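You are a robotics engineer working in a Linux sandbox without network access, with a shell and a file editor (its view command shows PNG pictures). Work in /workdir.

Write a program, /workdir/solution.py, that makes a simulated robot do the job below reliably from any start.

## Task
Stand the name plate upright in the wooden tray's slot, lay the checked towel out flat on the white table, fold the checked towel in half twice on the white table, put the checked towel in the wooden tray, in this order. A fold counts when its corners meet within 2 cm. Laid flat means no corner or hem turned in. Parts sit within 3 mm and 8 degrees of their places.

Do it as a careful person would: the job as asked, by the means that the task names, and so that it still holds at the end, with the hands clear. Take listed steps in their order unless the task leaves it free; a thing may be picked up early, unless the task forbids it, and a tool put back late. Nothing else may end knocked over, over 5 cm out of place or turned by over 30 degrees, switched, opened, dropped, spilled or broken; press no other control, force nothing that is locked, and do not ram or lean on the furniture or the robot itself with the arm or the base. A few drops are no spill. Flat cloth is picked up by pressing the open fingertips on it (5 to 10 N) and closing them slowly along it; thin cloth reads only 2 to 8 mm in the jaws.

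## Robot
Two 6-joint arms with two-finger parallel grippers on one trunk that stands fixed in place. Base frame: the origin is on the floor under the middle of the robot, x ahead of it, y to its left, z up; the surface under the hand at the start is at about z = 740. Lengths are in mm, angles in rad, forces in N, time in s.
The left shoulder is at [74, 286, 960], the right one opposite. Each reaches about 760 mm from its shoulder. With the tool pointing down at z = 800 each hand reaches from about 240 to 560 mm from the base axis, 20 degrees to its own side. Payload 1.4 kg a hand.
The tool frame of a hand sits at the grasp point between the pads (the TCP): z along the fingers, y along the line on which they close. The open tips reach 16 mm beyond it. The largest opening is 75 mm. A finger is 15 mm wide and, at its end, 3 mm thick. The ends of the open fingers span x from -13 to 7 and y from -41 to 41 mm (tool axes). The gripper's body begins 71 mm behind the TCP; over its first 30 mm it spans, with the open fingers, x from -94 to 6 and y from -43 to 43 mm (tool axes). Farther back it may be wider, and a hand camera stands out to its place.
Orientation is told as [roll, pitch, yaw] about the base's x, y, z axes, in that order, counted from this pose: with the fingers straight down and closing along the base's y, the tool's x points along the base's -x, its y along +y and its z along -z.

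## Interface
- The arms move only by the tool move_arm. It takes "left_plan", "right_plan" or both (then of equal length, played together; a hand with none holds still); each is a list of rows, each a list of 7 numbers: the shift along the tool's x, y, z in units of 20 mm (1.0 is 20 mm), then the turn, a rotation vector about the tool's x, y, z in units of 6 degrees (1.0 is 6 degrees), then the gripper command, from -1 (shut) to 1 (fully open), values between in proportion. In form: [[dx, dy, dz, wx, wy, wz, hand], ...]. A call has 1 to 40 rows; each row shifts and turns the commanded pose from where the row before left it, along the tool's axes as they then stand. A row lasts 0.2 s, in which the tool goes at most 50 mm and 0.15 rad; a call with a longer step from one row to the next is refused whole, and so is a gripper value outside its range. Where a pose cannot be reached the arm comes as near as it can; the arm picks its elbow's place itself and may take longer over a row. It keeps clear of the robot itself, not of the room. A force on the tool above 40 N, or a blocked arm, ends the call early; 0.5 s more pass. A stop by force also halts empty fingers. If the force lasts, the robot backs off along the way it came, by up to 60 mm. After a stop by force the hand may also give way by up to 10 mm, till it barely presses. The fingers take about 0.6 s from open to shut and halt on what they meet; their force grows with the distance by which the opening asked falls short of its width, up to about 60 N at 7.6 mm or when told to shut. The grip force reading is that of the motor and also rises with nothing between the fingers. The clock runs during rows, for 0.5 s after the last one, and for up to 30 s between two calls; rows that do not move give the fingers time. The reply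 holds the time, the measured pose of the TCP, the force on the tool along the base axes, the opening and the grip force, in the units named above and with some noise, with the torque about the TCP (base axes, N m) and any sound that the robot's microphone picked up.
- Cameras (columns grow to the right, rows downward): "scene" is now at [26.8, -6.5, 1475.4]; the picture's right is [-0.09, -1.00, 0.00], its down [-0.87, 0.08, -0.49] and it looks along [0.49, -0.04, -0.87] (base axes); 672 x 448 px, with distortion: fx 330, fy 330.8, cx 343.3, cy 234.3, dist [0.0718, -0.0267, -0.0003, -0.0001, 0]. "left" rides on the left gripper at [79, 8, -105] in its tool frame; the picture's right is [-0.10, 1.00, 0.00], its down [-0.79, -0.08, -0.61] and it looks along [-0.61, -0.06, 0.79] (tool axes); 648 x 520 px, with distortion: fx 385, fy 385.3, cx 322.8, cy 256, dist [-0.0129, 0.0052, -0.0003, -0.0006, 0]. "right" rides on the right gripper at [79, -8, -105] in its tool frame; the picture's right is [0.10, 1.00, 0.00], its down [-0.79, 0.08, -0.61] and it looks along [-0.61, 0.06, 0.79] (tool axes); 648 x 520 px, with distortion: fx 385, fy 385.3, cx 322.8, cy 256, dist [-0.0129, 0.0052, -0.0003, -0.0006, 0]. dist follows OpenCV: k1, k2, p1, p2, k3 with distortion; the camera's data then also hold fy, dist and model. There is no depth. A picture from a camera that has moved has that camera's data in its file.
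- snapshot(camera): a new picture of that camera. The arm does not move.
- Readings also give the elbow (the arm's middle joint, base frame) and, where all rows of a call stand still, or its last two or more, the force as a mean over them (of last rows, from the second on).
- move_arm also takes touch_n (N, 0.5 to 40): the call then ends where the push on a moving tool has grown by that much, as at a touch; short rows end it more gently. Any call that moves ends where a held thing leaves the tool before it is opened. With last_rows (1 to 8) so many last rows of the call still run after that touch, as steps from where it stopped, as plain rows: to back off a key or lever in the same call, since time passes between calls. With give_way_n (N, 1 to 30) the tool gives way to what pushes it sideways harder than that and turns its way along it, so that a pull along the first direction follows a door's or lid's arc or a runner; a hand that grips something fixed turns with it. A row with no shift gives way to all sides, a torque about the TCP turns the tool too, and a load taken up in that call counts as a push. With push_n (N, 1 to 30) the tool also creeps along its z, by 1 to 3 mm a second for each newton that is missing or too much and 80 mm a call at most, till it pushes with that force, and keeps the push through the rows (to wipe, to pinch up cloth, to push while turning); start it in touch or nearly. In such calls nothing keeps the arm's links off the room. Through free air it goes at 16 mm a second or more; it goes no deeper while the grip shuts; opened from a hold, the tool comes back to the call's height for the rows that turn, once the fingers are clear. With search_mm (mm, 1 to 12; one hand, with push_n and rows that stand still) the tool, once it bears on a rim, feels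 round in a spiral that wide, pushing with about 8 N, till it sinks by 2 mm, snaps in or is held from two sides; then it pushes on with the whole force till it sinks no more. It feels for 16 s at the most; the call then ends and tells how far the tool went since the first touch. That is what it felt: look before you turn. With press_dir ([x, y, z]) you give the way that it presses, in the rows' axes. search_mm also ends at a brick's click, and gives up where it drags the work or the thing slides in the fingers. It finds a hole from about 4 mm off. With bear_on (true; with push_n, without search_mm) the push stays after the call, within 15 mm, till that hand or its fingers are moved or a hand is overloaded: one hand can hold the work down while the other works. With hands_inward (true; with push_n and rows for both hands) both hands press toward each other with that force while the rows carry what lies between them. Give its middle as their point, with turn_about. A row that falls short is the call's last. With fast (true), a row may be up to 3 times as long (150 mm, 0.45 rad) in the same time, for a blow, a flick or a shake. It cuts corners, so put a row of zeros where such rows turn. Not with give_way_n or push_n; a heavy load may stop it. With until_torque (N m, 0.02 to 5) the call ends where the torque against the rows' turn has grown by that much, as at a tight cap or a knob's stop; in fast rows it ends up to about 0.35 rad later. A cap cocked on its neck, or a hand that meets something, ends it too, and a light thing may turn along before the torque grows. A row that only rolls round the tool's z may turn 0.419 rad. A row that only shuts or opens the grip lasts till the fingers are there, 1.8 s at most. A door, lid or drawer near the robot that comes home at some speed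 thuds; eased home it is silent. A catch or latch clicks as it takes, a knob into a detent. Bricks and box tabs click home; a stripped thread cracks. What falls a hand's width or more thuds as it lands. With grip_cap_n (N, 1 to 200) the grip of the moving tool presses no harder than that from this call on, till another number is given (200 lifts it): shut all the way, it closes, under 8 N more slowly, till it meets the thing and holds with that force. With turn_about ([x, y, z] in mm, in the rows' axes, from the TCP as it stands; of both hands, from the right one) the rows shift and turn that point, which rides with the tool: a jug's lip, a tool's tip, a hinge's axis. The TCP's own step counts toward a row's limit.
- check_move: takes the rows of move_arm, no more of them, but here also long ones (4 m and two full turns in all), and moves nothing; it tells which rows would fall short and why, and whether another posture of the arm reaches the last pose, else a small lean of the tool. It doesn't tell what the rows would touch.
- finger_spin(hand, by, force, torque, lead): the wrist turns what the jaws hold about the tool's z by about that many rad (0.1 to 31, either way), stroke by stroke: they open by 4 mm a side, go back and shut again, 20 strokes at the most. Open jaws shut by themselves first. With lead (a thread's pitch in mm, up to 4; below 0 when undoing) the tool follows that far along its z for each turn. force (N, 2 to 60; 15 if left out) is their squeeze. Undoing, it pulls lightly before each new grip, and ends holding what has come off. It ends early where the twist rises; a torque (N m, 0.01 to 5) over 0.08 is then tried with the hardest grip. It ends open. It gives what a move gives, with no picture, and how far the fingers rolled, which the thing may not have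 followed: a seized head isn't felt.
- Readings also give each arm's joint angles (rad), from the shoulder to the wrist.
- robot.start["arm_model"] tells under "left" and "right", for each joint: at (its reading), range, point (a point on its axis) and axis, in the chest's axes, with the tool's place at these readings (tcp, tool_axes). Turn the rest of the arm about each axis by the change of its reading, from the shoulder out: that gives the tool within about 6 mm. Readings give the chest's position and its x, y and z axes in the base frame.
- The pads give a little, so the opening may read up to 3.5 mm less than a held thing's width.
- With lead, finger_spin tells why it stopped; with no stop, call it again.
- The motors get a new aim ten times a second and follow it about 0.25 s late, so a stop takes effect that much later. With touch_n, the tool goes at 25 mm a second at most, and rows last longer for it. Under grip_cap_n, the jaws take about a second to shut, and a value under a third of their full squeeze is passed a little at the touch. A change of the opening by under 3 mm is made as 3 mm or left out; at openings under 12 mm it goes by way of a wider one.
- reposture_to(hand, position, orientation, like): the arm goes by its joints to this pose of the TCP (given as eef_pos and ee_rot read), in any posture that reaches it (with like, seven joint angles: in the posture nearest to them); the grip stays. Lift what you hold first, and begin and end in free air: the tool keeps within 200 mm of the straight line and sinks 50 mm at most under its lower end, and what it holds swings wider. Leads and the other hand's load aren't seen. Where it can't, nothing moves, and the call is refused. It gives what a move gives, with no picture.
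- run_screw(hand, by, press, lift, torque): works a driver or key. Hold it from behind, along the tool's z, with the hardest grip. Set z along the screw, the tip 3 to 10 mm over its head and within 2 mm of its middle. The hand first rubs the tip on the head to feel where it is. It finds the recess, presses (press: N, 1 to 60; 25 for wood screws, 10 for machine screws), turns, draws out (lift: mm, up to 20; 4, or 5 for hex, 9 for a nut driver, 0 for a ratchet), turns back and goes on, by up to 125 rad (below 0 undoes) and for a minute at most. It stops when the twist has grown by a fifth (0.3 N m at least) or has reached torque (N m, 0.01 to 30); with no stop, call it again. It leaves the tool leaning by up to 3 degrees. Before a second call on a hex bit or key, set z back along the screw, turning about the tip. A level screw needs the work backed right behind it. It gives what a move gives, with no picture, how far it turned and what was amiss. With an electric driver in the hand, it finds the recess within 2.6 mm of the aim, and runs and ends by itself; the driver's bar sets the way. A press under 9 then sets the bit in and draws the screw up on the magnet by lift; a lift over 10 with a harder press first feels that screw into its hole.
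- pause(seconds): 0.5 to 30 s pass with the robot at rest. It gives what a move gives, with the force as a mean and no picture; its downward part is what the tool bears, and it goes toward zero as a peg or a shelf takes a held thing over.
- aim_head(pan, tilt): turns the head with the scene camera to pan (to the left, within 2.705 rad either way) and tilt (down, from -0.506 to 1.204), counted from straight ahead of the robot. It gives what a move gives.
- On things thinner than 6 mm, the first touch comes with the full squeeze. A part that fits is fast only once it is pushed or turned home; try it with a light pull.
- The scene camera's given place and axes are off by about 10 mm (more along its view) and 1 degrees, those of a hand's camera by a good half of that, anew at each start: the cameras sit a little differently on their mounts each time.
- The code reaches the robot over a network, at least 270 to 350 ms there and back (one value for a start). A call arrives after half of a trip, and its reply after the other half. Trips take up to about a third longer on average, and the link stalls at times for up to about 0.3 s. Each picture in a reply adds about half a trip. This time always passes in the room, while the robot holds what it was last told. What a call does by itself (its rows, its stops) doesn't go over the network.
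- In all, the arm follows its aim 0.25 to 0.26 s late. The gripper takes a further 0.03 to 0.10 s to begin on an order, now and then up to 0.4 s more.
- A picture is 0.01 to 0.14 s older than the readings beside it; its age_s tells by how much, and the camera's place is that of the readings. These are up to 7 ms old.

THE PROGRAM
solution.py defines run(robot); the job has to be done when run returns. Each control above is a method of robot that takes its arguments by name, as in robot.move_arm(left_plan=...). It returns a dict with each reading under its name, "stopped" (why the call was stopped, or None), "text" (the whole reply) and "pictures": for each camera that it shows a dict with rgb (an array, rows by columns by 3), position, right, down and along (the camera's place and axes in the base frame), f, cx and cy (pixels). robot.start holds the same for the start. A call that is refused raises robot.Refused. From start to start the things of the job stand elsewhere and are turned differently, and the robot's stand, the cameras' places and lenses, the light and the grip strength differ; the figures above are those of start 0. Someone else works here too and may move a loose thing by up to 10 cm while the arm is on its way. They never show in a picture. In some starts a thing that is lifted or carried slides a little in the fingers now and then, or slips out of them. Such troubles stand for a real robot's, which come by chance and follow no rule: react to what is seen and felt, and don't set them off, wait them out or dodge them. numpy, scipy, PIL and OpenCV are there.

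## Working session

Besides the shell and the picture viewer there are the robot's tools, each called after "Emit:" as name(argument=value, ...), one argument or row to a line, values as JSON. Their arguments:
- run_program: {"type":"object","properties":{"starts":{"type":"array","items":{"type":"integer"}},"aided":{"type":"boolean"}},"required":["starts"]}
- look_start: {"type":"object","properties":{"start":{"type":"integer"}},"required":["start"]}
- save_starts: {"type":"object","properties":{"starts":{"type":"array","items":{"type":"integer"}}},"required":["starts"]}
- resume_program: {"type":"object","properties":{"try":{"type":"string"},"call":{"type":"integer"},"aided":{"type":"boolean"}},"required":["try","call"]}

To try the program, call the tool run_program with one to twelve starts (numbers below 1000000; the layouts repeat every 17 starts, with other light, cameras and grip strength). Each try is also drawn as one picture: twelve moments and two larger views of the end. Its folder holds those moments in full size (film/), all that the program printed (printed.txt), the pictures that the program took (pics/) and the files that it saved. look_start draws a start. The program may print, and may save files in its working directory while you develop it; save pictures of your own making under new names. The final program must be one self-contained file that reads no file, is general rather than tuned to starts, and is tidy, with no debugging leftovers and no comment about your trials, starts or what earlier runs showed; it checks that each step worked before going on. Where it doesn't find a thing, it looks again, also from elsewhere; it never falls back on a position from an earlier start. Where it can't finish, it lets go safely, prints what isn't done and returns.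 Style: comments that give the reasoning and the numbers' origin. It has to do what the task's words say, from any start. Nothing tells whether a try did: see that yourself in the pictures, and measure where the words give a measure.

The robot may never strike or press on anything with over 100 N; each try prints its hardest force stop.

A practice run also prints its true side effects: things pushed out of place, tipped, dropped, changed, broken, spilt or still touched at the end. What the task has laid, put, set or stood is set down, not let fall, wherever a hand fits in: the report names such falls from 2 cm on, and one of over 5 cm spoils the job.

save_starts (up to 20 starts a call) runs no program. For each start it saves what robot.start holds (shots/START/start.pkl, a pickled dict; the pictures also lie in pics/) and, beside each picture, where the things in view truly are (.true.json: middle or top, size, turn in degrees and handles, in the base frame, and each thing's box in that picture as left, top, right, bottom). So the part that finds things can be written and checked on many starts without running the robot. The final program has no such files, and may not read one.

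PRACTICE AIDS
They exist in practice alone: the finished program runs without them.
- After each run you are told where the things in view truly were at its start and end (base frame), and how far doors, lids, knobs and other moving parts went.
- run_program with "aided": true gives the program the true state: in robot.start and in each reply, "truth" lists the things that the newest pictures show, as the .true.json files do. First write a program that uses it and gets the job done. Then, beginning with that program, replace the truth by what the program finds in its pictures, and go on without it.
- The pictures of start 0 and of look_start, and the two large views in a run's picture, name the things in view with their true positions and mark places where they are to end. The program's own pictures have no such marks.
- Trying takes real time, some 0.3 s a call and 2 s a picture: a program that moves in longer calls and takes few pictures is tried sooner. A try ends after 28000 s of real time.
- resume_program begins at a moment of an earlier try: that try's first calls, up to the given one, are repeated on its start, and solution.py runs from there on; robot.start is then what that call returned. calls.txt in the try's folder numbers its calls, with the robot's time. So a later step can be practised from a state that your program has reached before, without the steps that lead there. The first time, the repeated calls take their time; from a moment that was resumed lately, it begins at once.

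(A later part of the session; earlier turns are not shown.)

```bash
cd /workdir && cat src/k_cloth.py; sed -n 1,330p src/j_job.py | head -175
```

```text
# ---------------------------------------------------------------- handling cloth

PINCH_MM = 44.0          # narrower jaws raise too low a pleat to hold
HEM_GRIP = vec(14, 32)   # from the side and from the held hem: the sides then hang straight
LOW_Z = TABLE_Z + 15     # fingertips at the end of a lay-down
STRIP_Z = TABLE_Z + 45   # down to here the strip of cloth beyond the fingers hangs free
WIDE_SPAN = 260.0        # two grippers that face each other need this much

# Where to pinch, the heading along which the jaws are to close, and the heading toward the towel's middle.
Spot = namedtuple("Spot", "point closing inward")


class Lost(Exception):
    """The towel isn't in the hand, or not where it was seen: look again."""


class OutOfReach(Lost):
    """No pose of the hand gets to that spot."""


def both(angle):
    """A direction for the left hand and its mirror image for the right one."""
    return {hand: SIDE[hand] * np.radians(angle) for hand in HANDS}


def yaw_of(R):
    return heading(R[:, 1]) - np.pi / 2


def jaw_pose(tip, R, out, width):
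    """The pose in which one of two fingertips, that far apart, is at tip, and the other one lies toward out."""
    return tip + width / 2 * R[:, 1] * np.sign(R[:, 1] @ out) - TIP * R[:, 2], R


def shifted(spot, shift):
    return spot._replace(point=spot.point + shift)


def by_hand(spots):
    return dict(zip(HANDS, sorted(spots, key=lambda spot: -spot.point[1])))


def line_spots(sheet, v, inset):
    """The two grips on the line that lies v mm from the hem 0-1; their jaws close across it, toward a larger v."""
    frames = sheet.frames(vec((inset, v), (TOWEL[0] - inset, v)))
    return by_hand(Spot(frame[:2], frame[2] + np.pi / 2, frame[2] + turn) for frame, turn in zip(frames, (0, np.pi)))


def glide(start, end, high, low):
    """The way of a lay-down. It sinks at 45 degrees and then levels out, so that the hand outruns the cloth it pays out."""
    return [np.r_[start + s * (end - start), low + (high - low) * (1 - s) ** 1.4] for s in np.linspace(0, 1, 8)]


class ClothHands:
    """Pinches, stretches and lays down. The towel is stiff and keeps its creases. So the jaws close along
    its threads (a slanting crease turns a corner in), each hand turns with the cloth it holds, and cloth is
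    always laid down trailing, which draws it flat."""

    def __init__(self, station):
        self.station, self.body = station, station.body
        self.holds = {}       # for each hand that holds cloth: the heading toward the towel's middle, counted from its yaw
        for arm in self.body.arm.values():
            arm.floor = self.floor

    def floor(self, points):
        """The height of the table, the tray, the name plate or the robot's stand, with some room round them."""
        stand = (points[..., 0] < 170) & (np.abs(points[..., 1]) < 420)
        points = into(self.station.tray, points)
        tray, plate = (np.abs(points) < TRAY_HALF + 25).all(-1), (np.abs(points - (BOX_X, 0)) < (55, 75)).all(-1)
        return np.select([stand, plate, tray], [895, RIM_Z + 35, RIM_Z], TABLE_Z)

    def look(self):
        return self.station.look_at_table(self.holds)

    def look_from(self, hand):
        return Top(self.body.look(hand), self.station.table, self.station.tray)

    def room(self, half=TOWEL[0] / 2 + 40, wish=0.0):
        """The table's near and far x, and the y nearest to wish that has that much free table on both sides."""
        (near, right), (far, left) = self.station.table
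        rim = out_of(self.station.tray, TRAY_HALF * SQUARE)[:, 1]
        right, left = (right, rim.min()) if self.station.near == "left" else (rim.max(), left)
        spare = min(half, (left - right) / 2)
        return near, far, float(np.clip(wish, right + spare, left - spare))

    def nearer_hand(self, point):
        return "left" if point[1] > 0 else "right"

    def azimuth(self, hand, point):
        return heading(point - self.body.arm[hand].base[:2])

    def pinch_pose(self, hand, spot, slew=20):
        """Of the two yaws that close the jaws that way, the one whose camera looks at the cloth, if the arm allows."""
        low, high = self.station.table
        wish = heading(along(spot.inward) + 0.3 * along(self.azimuth(hand, spot.point) - SIDE[hand] * 0.5))
        yaw = wish + wrap(spot.closing + np.pi / 2 - wish, np.pi)
        if ((spot.point > low + 20) & (spot.point < high - 60)).all():
            for turn, off in ((0, 10), (np.pi, 10), (0, slew), (np.pi, slew)):
                pose = self.body.arm[hand].reach(at_height(spot.point, TABLE_Z), yaw + turn, 0.0, True, off)
                if pose is not None:
                    return pose
        raise OutOfReach("%s %s" % (hand, spot.point))

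    def within_reach(self, spots):
        try:
            return all([self.pinch_pose(hand, spot) for hand, spot in spots.items()])
        except OutOfReach:
            return False

    def hover(self, poses, height, grip):
        self.body.move({h: (p + height * UP, R) for h, (p, R) in poses.items()}, by_joints=True, grip=grip)
        self.body.settle(poses)

    def peer(self, spots, height):
        """Each hand's own view of its spot from that height; backing off keeps the spot between the fingers."""
        poses = {}
        for hand, spot in spots.items():
            p, R = self.pinch_pose(hand, spot, 60)
            p, arm = p + height * UP, self.body.arm[hand]
            back = p - 0.6 * (height - 30) * along(yaw_of(R))
            poses[hand] = (back, R) if arm.fits(back, R, 0.05) else (p, R) if arm.fits(p, R, 0.03) else (
                arm.reach(at_height(spot.point, TABLE_Z + height), yaw_of(R)))
            if poses[hand] is None:
                raise OutOfReach
        self.hover(poses, 0, 1.0)
        return {hand: self.look_from(hand) for hand in spots}

    def match(self, spots, top):
        """The scene camera is off by up to 20 mm, half the pattern's period. So each hand looks for the
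        towel's outline from high up, and then for the checks round its spot. Returns the shifts and the close views."""
        shifts = dict.fromkeys(spots, vec(0, 0))
        for height, radius, reach in ((150, 240, 36), (30, 70, 14)):
            views = self.peer({h: shifted(spot, shifts[h]) for h, spot in spots.items()}, height)
            for hand, close in views.items():
                shifts[hand], likeness = top.offset(close, spots[hand].point, shifts[hand], radius, reach)
                if likeness < 0.76:
                    raise Lost
        return shifts, views

    def take(self, spots, top):
        shifts = self.match(spots, top)[0]
        self.pinch({hand: shifted(spot, shifts[hand]) for hand, spot in spots.items()})

    def pressed(self, hand, p, R, less=0.0):
        """The aim that presses the fingertips down at that pose. The arm is the softer the farther it reaches. Fingertips
        that lie beyond the wrist would skid outward as it gives way, by about a fifth of that overhang."""
        arm = self.body.arm[hand]
        out = (p - arm.base) * (1, 1, 0)
        joints = arm.joints(p, R)
        if joints is None:
            raise OutOfReach
        overhang = (p + TIP * R[:, 2] - arm.points(joints)[2]) @ unit(out)
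        return p - (PRESS - less + 0.06 * max(norm(out) - 420, -60)) * UP - 0.2 * max(overhang, 0) * unit(out), R

    def level(self, hands):
        """Half a degree of roll puts all the load on one fingertip, which then only drags the cloth. The
        torque (0.15 N m or more) tells which one, so each hand rolls till it turns round."""
        body, sides = self.body, dict.fromkeys(hands, 0)
        for _ in range(5):
            goals = {}
            for hand, before in list(sides.items()):
                p, R = body.aim(hand)
                axis = unit(np.cross(UP, R[:, 1]))
                torque = axis @ body.now[hand + "_moment"]
                print("   level", hand[0], "%.2f" % torque)
                sides[hand] = side = np.sign(torque) * (abs(torque) > 0.08)
                if side:
                    axes = rot(np.radians(0.45 if side == -before else 0.9) * side * axis) @ R
                    goals[hand] = p + TIP * (R - axes)[:, 2], axes
                if side in (0, -before):
                    del sides[hand]
            if goals:
                body.move(goals, rest=int(bool(sides)))
            if not sides:
                return

    def press(self, poses, tolerance):
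        """Presses the open fingertips down at these poses. The joints' friction sets them off by some mm; if that is
        too much, they try once more. Across the line on which they close, half as much again is allowed."""
        body, misses = self.body, dict.fromkeys(poses, np.zeros(3))
        for _ in range(2):
            aims = {h: (p - misses[h], R) for h, (p, R) in poses.items()}
            body.move({h: [(p + 12 * UP, R), (p + 3 * UP, R), self.pressed(h, p, R)] for h, (p, R) in aims.items()}, step=10, rest=1)
            misses = {h: np.clip(body.tip(h) - p - TIP * R[:, 2], -10, 10) * (1, 1, 0) for h, (p, R) in poses.items()}
            print("   miss", *misses.values())
            if all(max(abs(miss @ poses[h][1][:, 1]), norm(miss) / 1.5) < tolerance for h, miss in misses.items()):
                break
        self.level(poses)

    def pinch(self, spots, tolerance=8):
        """Presses the open fingertips on the cloth and closes them along it."""
        body = self.body
        poses = {hand: self.pinch_pose(hand, spot, 30) for hand, spot in spots.items()}
        self.hover(poses, np.clip(min(body.tip(hand)[2] for hand in spots) - TABLE_Z - 8, 22, 55), opening(PINCH_MM))
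        self.press(poses, tolerance)
        if body.jaws(poses, -1.0, rows=5):
            body.jaws(poses, -1.0, rows=2)          # a pleat that gives way can end the call early
        body.move({h: (p + 16 * UP, R) for h, (p, R) in poses.items()}, step=14)
        for hand, (p, R) in poses.items():
            dev_pinch(body, hand, poses[hand])
            if body.width(hand) > 0.5:
                self.holds[hand] = spots[hand].inward - yaw_of(R)
        if any(hand not in self.holds for hand in spots):
            raise Lost

    def inward(self, hand):
        return yaw_of(self.body.aim(hand)[1]) + self.holds[hand]

    def carry(self, ways, step=30):
        """ways: for each hand a list of places for its fingertips, each with the heading that its cloth is to have there."""
        goals = {}
        for hand, way in ways.items():
            goals[hand] = [self.body.arm[hand].hold(tip, inward - self.holds[hand], *swing) for tip, inward, *swing in way]
            if any(pose is None for pose in goals[hand]):
                raise Lost("no hold %s %s" % (hand, way))
        stopped = self.body.move(goals, step=step, by_joints=True)
        if stopped: print("STOP", stopped[:70], {h: self.body.tip(h).round() for h in ways})
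        if stopped or any(self.body.width(hand) < 0.3 for hand in ways):
            raise Lost

    def carry_pair(self, way, span, inward, swing=0.0):
        """The fingers swing away from the robot by that angle along the way."""
        self.carry({h: [(middle + vec(0, SIDE[h] * span / 2, 0), inward[h], share * swing)
                        for middle, share in zip(way, np.linspace(0, 1, len(way)))] for h in HANDS}, 25)

    def stretch(self, middle, most, inward):
        """Lifts the towel, turns it square to the robot and moves the hands apart till it holds them back; returns that span."""
        body, ways = self.body, {}
        left, right = (body.tip(hand) for hand in HANDS)
        span, turn = min(max(norm(left - right) - 15, WIDE_SPAN), most - 8), heading(left - right) - np.pi / 2
        for hand in HANDS:
            ways[hand] = [(s * middle + (1 - s) * (left + right) / 2 + SIDE[hand] * span / 2 * along(np.pi / 2 + share * turn),
                           self.inward(hand) if share == 1 else inward[hand] + share * turn) for s, share in ((0.25, 1), (0.65, 0.5), (1, 0))]
        self.carry(ways)
        while True:
            lag = sum(SIDE[h] * (body.aim(h)[0] - body.pose(h)[0])[1] for h in HANDS)
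            if lag > 12 or span >= most:
                print("  span %.0f lag %.0f" % (span, lag))
                return span - np.clip(lag - 6, 0, 20)
            span = min(span + 22, most)
            self.carry_pair([middle], span, inward)

    def release(self, slides):
        """The fingertips open while they press on the table: that spreads the pleat again. Sliding
        meanwhile, they spread it to that side only."""
        body, lands, strokes, ups = self.body, {}, {}, {}
        for hand, slide in slides.items():
            p, R = body.aim(hand)
            p, R = body.arm[hand].reach(at_height(p + TIP * R[:, 2] + slide, TABLE_Z), yaw_of(R), 0.0, True, 40) or (p + slide, R)
            del self.holds[hand]
            down = self.pressed(hand, p, R, 6)[0]
            lands[hand], ups[hand] = [(p - slide + 8 * UP, R), (down - slide, R)], (p + 60 * UP, R)
            strokes[hand] = [(down - max(1 - s, 0) * slide, R, opening(min(s + 0.2, 1) * (PINCH_MM + 8)))
                             for s in np.linspace(0, 1.2, 7)]
        body.move(lands, step=9)
        body.play(strokes)
        body.move(ups, step=15)

    def let_go(self, hands):
        self.release(dict.fromkeys(hands, np.zeros(3)))

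    def put_down(self):
        """Lowers whatever the hands still hold to the table and lets go; empty hands rise clear of it."""
        body = self.body
        self.holds = {hand: hold for hand, hold in self.holds.items() if body.width(hand) > 0.3}
        tips = {hand: body.tip(hand) for hand in self.holds}
        if any(tip[2] > STRIP_Z + 15 for tip in tips.values()):
            near, _, y = self.room()
            shift = vec(max(near + 140, 400), y, 0) - np.mean(list(tips.values()), 0)
            for hand, tip in tips.items():
                tips[hand] = [body.arm[hand].hold(at_height(tip + shift, z), yaw_of(body.aim(hand)[1]))
                              for z in (max(tip[2], 1000), STRIP_Z)]
            body.move({hand: way for hand, way in tips.items() if all(way)}, step=25, by_joints=True)
        if self.holds:
            self.let_go(list(self.holds))
        low = {hand: body.pose(hand) for hand in HANDS if body.tip(hand)[2] < STRIP_Z}
        if low:
            self.hover(low, 50, 1.0)

    def lay_doubled(self, hanging, span, way, end, aside=0.0):
        """Both hands lift the towel by the line they hold and lay it down, going away from the robot (way = 1) or toward it,
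        with that line at x = end. The part that leads ends underneath. The hems first brush along the table, which sweeps them back."""
        y, run = self.room(wish=aside)[2], vec(way, 0)
        span = self.stretch(vec(450, y, TABLE_Z + hanging + 25), span, both(-90))
        start = vec(end, y) - (hanging + 20) * run
        brush = at_height(np.clip(start - 120 * run, (240, -np.inf), (self.room()[1] - 60, np.inf)), TABLE_Z + hanging - 10)
        if way > 0:
            course = [vec(max(end - back, 240), y, TABLE_Z + hanging - down) for back, down in ((hanging + 80, -15), (hanging + 80, 12), (hanging + 25, 24))]
            self.carry_pair(course + [course[-1] + s * vec(hanging + 25, 0, -s ** 0.25 * (hanging - 84)) for s in (0.25, 0.5, 0.75, 1)], span, both(-90))
            return self.topple(vec(1, 0, 0))
        self.carry_pair([brush + 25 * UP, brush], span, both(-90))
        self.carry_pair(glide(start, vec(end, y), TABLE_Z + hanging - 45, TABLE_Z + 6), span, both(-90), np.radians(50))
        self.slip_off(vec(-1, 0, 0))

    def slip_off(self, out, hands=HANDS):
        """Lets go with the fingers lying along the cloth: the upper one lifts, and the lower one draws out from under it."""
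        body = self.body
        strokes = {hand: [] for hand in hands}
        for hand, stroke in strokes.items():
            p, R = body.aim(hand)
            for width, back in ((6, 0), (12, 0), (12, 0), (12, 8), (12, 16), (12, 24), (12, 32), (12, 40)):
                axes = rot(np.radians(0.3 * back) * np.cross(out, UP)) @ R         # steeper, or the wrist would meet the stand
                stroke.append((*jaw_pose(p + TIP * R[:, 2] + back * (out + 0.25 * UP), axes, UP, width), opening(width + 3)))
            self.holds.pop(hand, None)
        body.play(strokes)
        body.move({h: (stroke[-1][0] + vec(0, 40 * SIDE[h], 70), stroke[-1][1]) for h, stroke in strokes.items()}, step=20)

    def topple(self, out):
        """Lets go just above the table and tips the pleat outward. Pressed down upright, its foot would take a second crease."""
        body = self.body
        poses = {hand: body.aim(hand) for hand in self.holds}
        print("   topple", [(body.tip(h), np.degrees(np.arccos(-R[2, 2])).round()) for h, (p, R) in poses.items()])
        body.play({h: [(p + (width / 2 + push) * out, R, opening(width + 3))
                       for width, push in ((8, 0), (16, 0), (24, 4), (32, 10), (32, 16), (32, 22))] for h, (p, R) in poses.items()})
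        self.holds.clear()
        body.move({h: (body.aim(h)[0] + 60 * UP, R) for h, (_, R) in poses.items()}, step=20)


# ---------------------------------------------------------------- the robot at the table

PRESS = 16.0               # the soft arm turns this overtravel into the 5 to 10 N that a pinch needs
HEAD_TILT = 1.05           # with the head straight, the scene camera then sees the whole table


class Station:
    """The robot with calibrated cameras, and where the tray stands."""

    def __init__(self, robot):
        self.robot, self.body = robot, Body(robot)
        self.tray = self.table = self.near = self.surveyed = None

    def park(self, hands=HANDS):
        """Beside the table's near corners the arms hide nothing from the scene camera."""
        goals = {h: (vec(250, SIDE[h] * 520, 980), tool_down(SIDE[h] * np.pi / 4)) for h in hands}
        goals = {h: goal for h, goal in goals.items() if norm(self.body.aim(h)[0] - goal[0]) > 15}
        if goals:
            self.body.move(goals, step=45, by_joints=True)
            self.body.settle(goals)

    def hand_view(self, hand, tip, yaw, lean=0.0):
        pose = self.body.arm[hand].reach(tip, np.radians(yaw), np.radians(lean))
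        if pose is None:
            return None
        self.body.move({hand: pose}, step=45, by_joints=True, grip=1.0)
        return self.body.look(hand)

    def head_view(self, pan=0.0):
        self.robot.aim_head(pan=float(pan), tilt=HEAD_TILT)
        return self.body.look("scene")

    def find_tray(self):
        """With the head straight first, then turned to either side."""
        for pan in (0.0, -0.6, 0.6, -0.3):
            view = self.head_view(pan)
            tray = tray_pose(view)
            if tray is not None:
                return tray, view
        raise Trouble("the wooden tray is not to be seen")

    def survey(self):
        """Shows the tray to all three cameras and calibrates them on it. Turning the head brings the
        tray to the part of the scene picture where the towel will be."""
        self.park()
        for _ in range(3):
            tray, first = self.find_tray()
            x, y, side = tray[0], tray[1], np.sign(tray[1])
            self.near = "left" if side > 0 else "right"
            far = OTHER[self.near]
            views = [first] + [self.head_view(heading(tray) + side * turn) for turn in (-0.1, 0.45)]
            self.robot.aim_head(pan=0.0, tilt=HEAD_TILT)
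            views += [self.hand_view(far, vec(min(x - 110, 380), side * min(abs(y) - 340, 40), 880), 0),   # for the fingertips
                      self.hand_view(far, vec(min(x - 130, 370), side * min(abs(y) - 170, 130), 1020), side * 50, 10),
                      self.hand_view(far, vec(min(x - 20, 450), side * min(abs(y) - 220, 130), 980), side * 90, 15)]
            self.park([far])
            views += [self.hand_view(self.near, vec(x - 110, y - side * 300, 880), -side * 10),
                      self.hand_view(self.near, vec(x - 80, y - side * 50, 930), side * 90),
                      self.hand_view(self.near, vec(x - 130, y, 840), 0, -15),
                      self.hand_view(self.near, vec(x - 130, y, 950), 0)]
            self.park([self.near])
            if norm((self.find_tray()[0] - tray) * (1, 1, 150)) > 5:
                continue                                    # it was moved meanwhile
            self.surveyed = [view for view in views if view is not None], tray
            self.tray, agreeing = calibrate(self.body, *self.surveyed)
            if len(agreeing) >= 6 and len(set(agreeing)) == 3:
                self.table = find_table(self.body.correct(first), self.tray)
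                return
        raise Trouble("the cameras do not agree on the tray")

    def look_at_table(self, holding=()):
        """The table from above, with the free hands out of the way. The tray may have been moved."""
        self.park([hand for hand in HANDS if hand not in holding])
        view = self.body.look("scene")
        tray = None if holding else tray_pose(view)
        if tray is not None:
            self.tray = tray
        return Top(view, self.table, self.tray)

    def find_towel(self):
        """From above; failing that with the head turned to either side, and by each hand's camera along the stand's edge."""
        top = self.look_at_table()
        for pan in (0.6, -0.6):
            if not top.cloth.any():
                top = Top(self.head_view(pan), self.table, self.tray)
                self.robot.aim_head(pan=0.0, tilt=HEAD_TILT)
        for hand in HANDS:
            if not top.cloth.any():
                view = self.hand_view(hand, vec(300, SIDE[hand] * 200, 980), -SIDE[hand] * 90)
                top = top if view is None else Top(view, self.table, self.tray)
                self.park()
        if not top.cloth.any():
            raise Trouble("the towel is not to be seen on the table")
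        return top

    def feel_table(self):
        """A pinch needs both fingertips level within a degree, which the cameras alone don't give. So
        each hand bears on the bare table with one fingertip and then the other, in two directions."""
        body, touches = self.body, []
        for hand in HANDS:
            base = body.arm[hand].base[:2]
            for _ in range(3):
                spots = self.look_at_table().bare(70)
                spots = spots[(np.linalg.norm(spots - base, axis=1) < 450) & (spots[:, 0] > 280)]
                if not len(spots):
                    break
                spot = spots[np.linalg.norm(spots - vec(420, SIDE[hand] * 150), axis=1).argmin()]
                felt = []
                for yaw in (0.0, -SIDE[hand] * np.pi / 2):
                    for side in (-1, 1):
                        R = tool_down(yaw, 0.0, side * np.radians(-5))
                        p = at_height(spot, TABLE_Z) - TIP * R[:, 2]
                        if side < 0:
                            body.move({hand: (p + 45 * UP, R)}, by_joints=True, grip=1.0)
                        body.move({hand: [(p + 12 * UP, R)] * (side < 0) + [(p - PRESS * UP, R)]}, step=9, rest=2)
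                        felt.append((hand, side, body.reading(hand)))
                    body.move({hand: (p + 60 * UP, R)}, step=20)
                if np.linalg.norm(self.look_at_table().bare(50) - spot, axis=1).min() < 5:    # and it still is bare
                    touches += felt
                    break
        calibrate(body, *self.surveyed, touches)

    def clear(self, hand, poses, grip):
        """Whether the arm passes these poses without meeting a limit or the robot's stand."""
        if min(self.body.arm[hand].margin(*pose) for pose in poses) < 0.1:
            return False
        rows, (p0, R0) = [], self.body.told[hand]
        for p, R in (self.body.arm[hand].read(*pose) for pose in poses):
            rows.append([float(v) for v in np.r_[R0.T @ (p - p0) / ROW_MM, rotvec(R0.T @ R) / ROW_RAD, grip]])
            p0, R0 = p, R
        return "fall short" not in self.robot.check_move(**{hand + "_plan": rows})["text"]


# ---------------------------------------------------------------- step 1: the name plate

SURE = 0.55                # the lettering scores 0.7 to 0.9, other things under 0.4
PAD = vec(-3, 0, 8)        # the middle of the pads' last 16 mm, tool axes
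PLATE_GRIP = vec(0, 0, 16)     # 12 mm under the top edge: the fingertips stay above the slot's box
SPARE = vec(3, 0, 0)           # room for the last corrections


class PlateWork:
    """The plate is held by its two narrow edges: so the hand gets to it even under the stand's
    overhang, and its camera sees the plate's foot and the slot together."""

    def __init__(self, station):
        self.station, self.body, self.hand = station, station.body, station.near

    def run(self):
        plate = None
        for _ in range(5):
            held, plate = self.pick_up(plate or self.search()), None
            if held is None:
                continue
            try:
                # If the camera sees it edge-on, it is taken anew in the open.
                if abs(held[1][0, 2]) < np.sin(np.radians(19)) and self.insert(held):
                    return
            finally:
                if self.holding():
                    plate = self.stand_down(held)
        raise Trouble("the name plate does not stand in its slot")

    def search(self):
        """Looks along the strip before the tray, then along the rest of the table."""
        x, y, side = self.station.tray[0], self.station.tray[1], SIDE[self.hand]
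        for back, aside in ((110, 110), (110, 20), (110, -70), (150, 60), (150, -30), (60, 200), (150, 200),
                            (110, -160), (0, 110), (0, 200), (110, 300), (0, 300), (110, 400), (0, 400)):
            view = self.station.hand_view(self.hand, vec(max(x - back, 270), y - side * aside, 865), side * 90)
            score, plate = (0, None) if view is None else Lettering(view).find()
            if score > SURE:
                facing_ahead = self.body.arm[self.hand].reach(self.body.tip(self.hand) + 10 * UP, 0.0, -0.2)
                self.body.move({self.hand: facing_ahead}, by_joints=True)
```

```bash
cd /workdir && sed -n 1,135p src/d_towel.py; cat tools/f.sh tools/build.sh; cat tools/mock.py
```

```text
# ---------------------------------------------------------------- seeing the table and the towel

TABLE_SIZE = vec(590, 1070)       # as measured, like the towel's size
CHECK = 20.0                      # the towel is 22 by 16 checks
TOWEL = vec(440, 320)
CLOTH_Z = TABLE_Z + 1.5
RES = 2.0                         # mm a pixel in top views, about the scene camera's resolution


def level_grid(low, high):
    x, y = np.meshgrid(np.arange(low[0], high[0], RES), np.arange(low[1], high[1], RES), indexing="ij")
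    return np.stack([x, y, np.full_like(x, CLOTH_Z)], -1)


def find_table(view, tray):
    """The table top's (low, high) corners. It stands square to the robot, so each edge is a line with a
    gradient nearly all along it. The stand hides the near edge, which follows from the depth."""
    grid = level_grid((200, -1100), (1100, 1100))
    x, y = grid[:, 0, 0], grid[0, :, 1]
    red, yellow = view.hues(0.5)
    layers = [sample(image, view.project(grid)) for image in (np.log(view.rgb[..., 1] + np.float32(10)), 3 * red, 3 * yellow)]

    def edges(axis, part):
        slopes = [ndimage.gaussian_filter(layer, np.roll((2, 6), axis), order=np.roll((1, 0), axis)) for layer in layers]
        return np.percentile(np.linalg.norm(slopes, axis=0)[part], 20, axis=1 - axis)

    back = edges(0, np.s_[:, np.abs(y - tray[1] + np.sign(tray[1]) * 250) < 300]) * (np.abs(x - tray[0] - 300) < 180)
    far = x[np.argmax(back > 0.7 * back.max())]
    sides = edges(1, (x > far - 400) & (x < far - 15))
    pairs = sides * np.interp(y + TABLE_SIZE[1], y, ndimage.maximum_filter1d(sides, 21), right=0)
    right = y[np.argmax(pairs * (np.abs(y + TABLE_SIZE[1] / 2 - tray[1]) < TABLE_SIZE[1] / 2 - 70))]
    return vec(far - TABLE_SIZE[0], right), vec(far, right + TABLE_SIZE[1])


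class Top:
    """The table from above, in units of the towel's red ink; the white checks look like the table."""

    def __init__(self, view, table, tray):
        self.view, self.low = view, table[0] - 30
        grid = level_grid(self.low, table[1] + 30)
        self.points, pixels = grid[..., :2], view.project(grid)
        behind = view.on_level(pixels, RIM_Z + 30)
        on_tray = [(np.abs(into(tray, p)) < TRAY_HALF + (25, 8)).all(-1) for p in (grid, behind)]
        self.seen = (view.inside(pixels, 2) & (sample(view.hidden().astype(np.float32), pixels) < 0.5) &
                     (sample(view.rgb[..., 0], pixels) > 28) & ~on_tray[0] & ~on_tray[1] &
                     ((self.points > table[0] - 5) & (self.points < table[1] + 5)).all(-1))
        red = sample(view.hues(0.5)[0], pixels)
        # Against the table, log(R/G) measures 0.27 more on pink checks and 0.93 more on red ones.
        ink = np.interp(red - np.percentile(red[self.seen], 20), (0.03, 0.27, 0.5, 0.93), (0, 1, 1.5, 2))
        self.ink = (ink * self.seen).astype(np.float32)
        self.cloth = self.outline()

    def outline(self):
        """The patch that holds the most red checks, with the white ones filled in."""
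        inked = cv2.morphologyEx((self.ink > 0.7).astype(np.uint8), cv2.MORPH_OPEN, np.ones((3, 3), np.uint8))
        closed = cv2.morphologyEx(inked, cv2.MORPH_CLOSE, cv2.getStructuringElement(cv2.MORPH_ELLIPSE, (21, 21)))
        labels, _ = ndimage.label(ndimage.binary_fill_holes(closed))
        reds = np.bincount(labels.ravel(), ((self.ink > 1.6) & (labels > 0)).ravel())
        return (labels == reds.argmax()) & (reds.max() > 100)

    def share(self):
        return self.cloth.sum() * RES ** 2 / TOWEL.prod()

    def at(self, points, image=None):
        image = self.ink if image is None else image.astype(np.float32)
        return sample(image, ((points - self.low) / RES)[..., ::-1])

    def inner(self, depth):
        """The points that lie at least that deep inside the outline."""
        return self.points[cv2.distanceTransform(self.cloth.astype(np.uint8), cv2.DIST_L2, 5) * RES >= depth]

    def bare(self, clearance):
        """The points with nothing but table that far round them."""
        free = (self.seen & ~self.cloth).astype(np.uint8)
        return self.points[cv2.distanceTransform(free, cv2.DIST_L2, 5) * RES >= clearance]

    def offset(self, other, point, guess, radius, reach):
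        """Where the cloth that lies round point here lies in the other view: the shift, within reach of
        guess, and how alike the two then look (0 to 1)."""
        half, more = int(radius / RES), int(reach / RES)
        patch, window = (point + cells((-n, -n), (n + 1, n + 1)) * RES for n in (half, half + more))
        ours, weight = self.at(patch), self.at(patch, self.seen) * (np.linalg.norm(patch - point, axis=-1) < radius)
        theirs, seen = other.at(window + guess), other.at(window + guess, other.seen)
        sums = [cv2.matchTemplate(np.float32(a * seen), np.float32(b * weight), cv2.TM_CCORR)
                for a, b in ((theirs, ours), (theirs ** 2, 1), (1, ours ** 2))]
        likeness = sums[0] / np.sqrt(np.maximum(sums[1] * sums[2], 1.0))
        best = np.array(np.unravel_index(likeness.argmax(), likeness.shape))
        print("   offset", guess + (best - more) * RES, "%.2f" % likeness.max(), radius)
        return guess + (best - more) * RES, likeness.max()

    def within(self, tip, reach):
        """The point that lies deepest in the outline within reach of tip: at a corner, on its bisector."""
        depth = cv2.distanceTransform(self.cloth.astype(np.uint8), cv2.DIST_L2, 5)
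        depth[np.linalg.norm(self.points - tip, axis=-1) > reach] = 0
        return self.points.reshape(-1, 2)[depth.argmax()] if depth.max() > 0 else tip

    def ends(self, worth, count):
        """The points of the towel, 90 mm or more apart, for which worth, a function of points, is highest."""
        points, found = self.inner(1), []
        while len(points) and len(found) < count:
            found.append(points[np.argmax(worth(points))])
            points = points[np.linalg.norm(points - found[-1], axis=1) > 90]
        return found

    def extent(self, frame, low, high):
        """The box, in that frame, round all ink between low and high; None if there is next to none."""
        points = into(frame, self.points[self.cloth & (self.ink > 0.6)])
        points = points[((points > low) & (points < high)).all(1)]
        return np.percentile(points, (0.5, 99.5), axis=0) + [[-RES / 2], [RES / 2]] if len(points) > 100 else None

    def grain(self, point):
        """The heading of the threads round point, to a quarter turn: the checks' edges run along them."""
        slopes = as_complex(np.stack(np.gradient(ndimage.gaussian_filter(self.ink, 1)), -1))
        slopes = slopes[self.seen & (np.linalg.norm(self.points - point, axis=-1) < 35)]
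        return float(np.angle((np.abs(slopes) * np.exp(4j * np.angle(slopes))).sum()) / 4)

    def stripe(self, frame, low, high):
        """Where along that frame's x, to a period, the middle of an inked stripe lies between low and high."""
        points = out_of(frame, np.mgrid[low[0]:high[0]:RES, low[1]:high[1]:RES].transpose(1, 2, 0))
        seen = self.at(points, self.seen) > 0.9
        ink = (self.at(points) - (self.at(points) * seen).sum(0) / np.maximum(seen.sum(0), 1)) * seen
        return np.angle((ink * np.exp(1j * np.pi * into(frame, points)[..., 0] / CHECK)).sum()) * CHECK / np.pi

    def reds(self):
        """The middles of the red checks."""
        smooth = ndimage.gaussian_filter(self.ink, 4 / RES)
        peaks = self.points[(smooth == ndimage.maximum_filter(smooth, 9)) & (smooth > 1.35) & self.cloth]
        if not len(peaks):
            return peaks
        around = np.mgrid[-14:15:2, -14:15:2].reshape(2, -1).T
        around = around[np.linalg.norm(around, axis=1) < 15]
        for _ in range(3):
            weights = np.clip(self.at(peaks[:, None] + around) - 1.2, 1e-3, 0.5)
#!/bin/bash
cd /workdir; (cat tmp/cal$1.py; echo "V=dict($2)"; cat tmp/e${3:-F}.py) > exp.py; tools/build.sh; python -c "import solution"
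#!/bin/bash
cd /workdir; cat src/[a-y]_*.py src/dev.py ${1:-exp.py} > solution.py; python -m py_compile solution.py
"""kinematic dry run of the folding stage on every layout"""
import sys; sys.path.insert(0,'/workdir/tools')
from off import *
import off, traceback
G=off.__dict__
G['V']={}
for n in ('dev_fold','dev_see','dev_pinch','dev_state','blame'): G[n]=lambda *a,**k:None
G['print']=lambda *a,**k:None
import builtins; say=builtins.print
class FakeTop:
    def grain(s,p): return 0
def trial(x0,y0):
    b=body(0); st=Station.__new__(Station); st.body=b; st.near='right'; st.tray=vec(x0+285,y0-112,0); st.table=(vec(x0,y0+788-1070),vec(x0+590,y0+788))
    b.robot.n=0
    f=Folding(st); bad={}
    def play(paths,**o):
        who=[x.name+':%d'%x.lineno for x in traceback.extract_stack() if x.name not in('play','move','trial','<module>','hover','jaws')][-1]
        for h,path in paths.items():
            for p,R,g in path:
                m=b.arm[h].margin(p,R); hull=p+HAND_HULL@R.T; c=(hull[:,2]-f.floor(hull)).min()
                q=b.arm[h].joints(p,R); P=np.array(b.arm[h].points(q)[2:]) if q is not None else np.ones((1,3))*999; d=np.hypot(np.maximum(P[:,0]-160,0),np.maximum(np.abs(P[:,2]-872)-22,0)).min()
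                if m<0.04 or c<5 or d<40:
                    k=(who,h); bad[k]=tuple(np.minimum(bad.get(k,(9,999,999)),(round(m,2),round(c),round(d))))
            b.told[h]=path[-1][:2]; b.grip[h]=path[-1][2]
    b.play=play; b.reading=lambda h:b.told[h]; b.width=lambda h:4.0; b.now=dict(b.now)
    f.level=lambda *a:None
    f.press=lambda poses,t:b.move({h:f.pressed(h,*p) for h,p in poses.items()})
    f.match=lambda spots,top:({h:vec(0,0) for h in spots},(f.peer(spots,150),f.peer(spots,30))[1])
    class T:
        def extent(s,fr,lo,hi): return np.array([[-50,-30],[0,30.]])
        def stripe(s,*a): return 0.0
    f.look_from=lambda h:T()
    f.corner=lambda v,e,o,c,r:vec(0,157.*c)
    f.red_check=lambda t,e:np.r_[e.at(-50,50,0)[:2],heading(e.length)]
    G['Top']=lambda *a:None; b.look=lambda c:None
    def step(name,fn):
        try: return fn()
        except Exception as e: bad[(name,type(e).__name__,' '.join('%s:%d'%(x.name,x.lineno) for x in traceback.extract_tb(e.__traceback__)[2:]))]=0
    st.park(); y=f.room(wish=60)[2]; x=max(x0+195,480)-22; goals=[]
    f.slide=lambda a,g,p,w:(goals.append(g),Folding.slide(f,a,g,p,w))
    step('place',lambda:f.place_strip(vec(x,y,np.pi/2))); st.park(); g=goals[0]
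    step('crease',lambda:f.crease(g,None)); st.park()
    for dx,dy,da in ((0,0,0),)+(((17,-20,-4),(17,20,4),(-17,20,-4),(-17,-20,4)) if len(sys.argv)>1 else ()):
        step('second%d%d'%(dx,dy),lambda:f.second_fold(g+(dx,dy,np.radians(da)))); st.park()
    fr=np.r_[out_of(g,(-140,0)),g[2]]
    for _ in range(5):
        goals=[]; sl=Folding.slide
        f.slide=lambda a,g,p,w:(goals.append(g),sl(f,a,g,p,w))
        if step('turn',lambda:f.turn_packet(fr)): break
        st.park(); fr=fr+(goals[0]-fr)*(1,1,0.8)
    step('stow',lambda:f.stow(None,fr))
    say(x0,y0,fr.round(2),{k:v and tuple(map(float,v)) for k,v in bad.items()})
for x0,y0 in ((185,-308),(285,-308),(135,-308),(185,-158),(285,-158),(235,-358),(135,-158)): trial(x0,y0)
```

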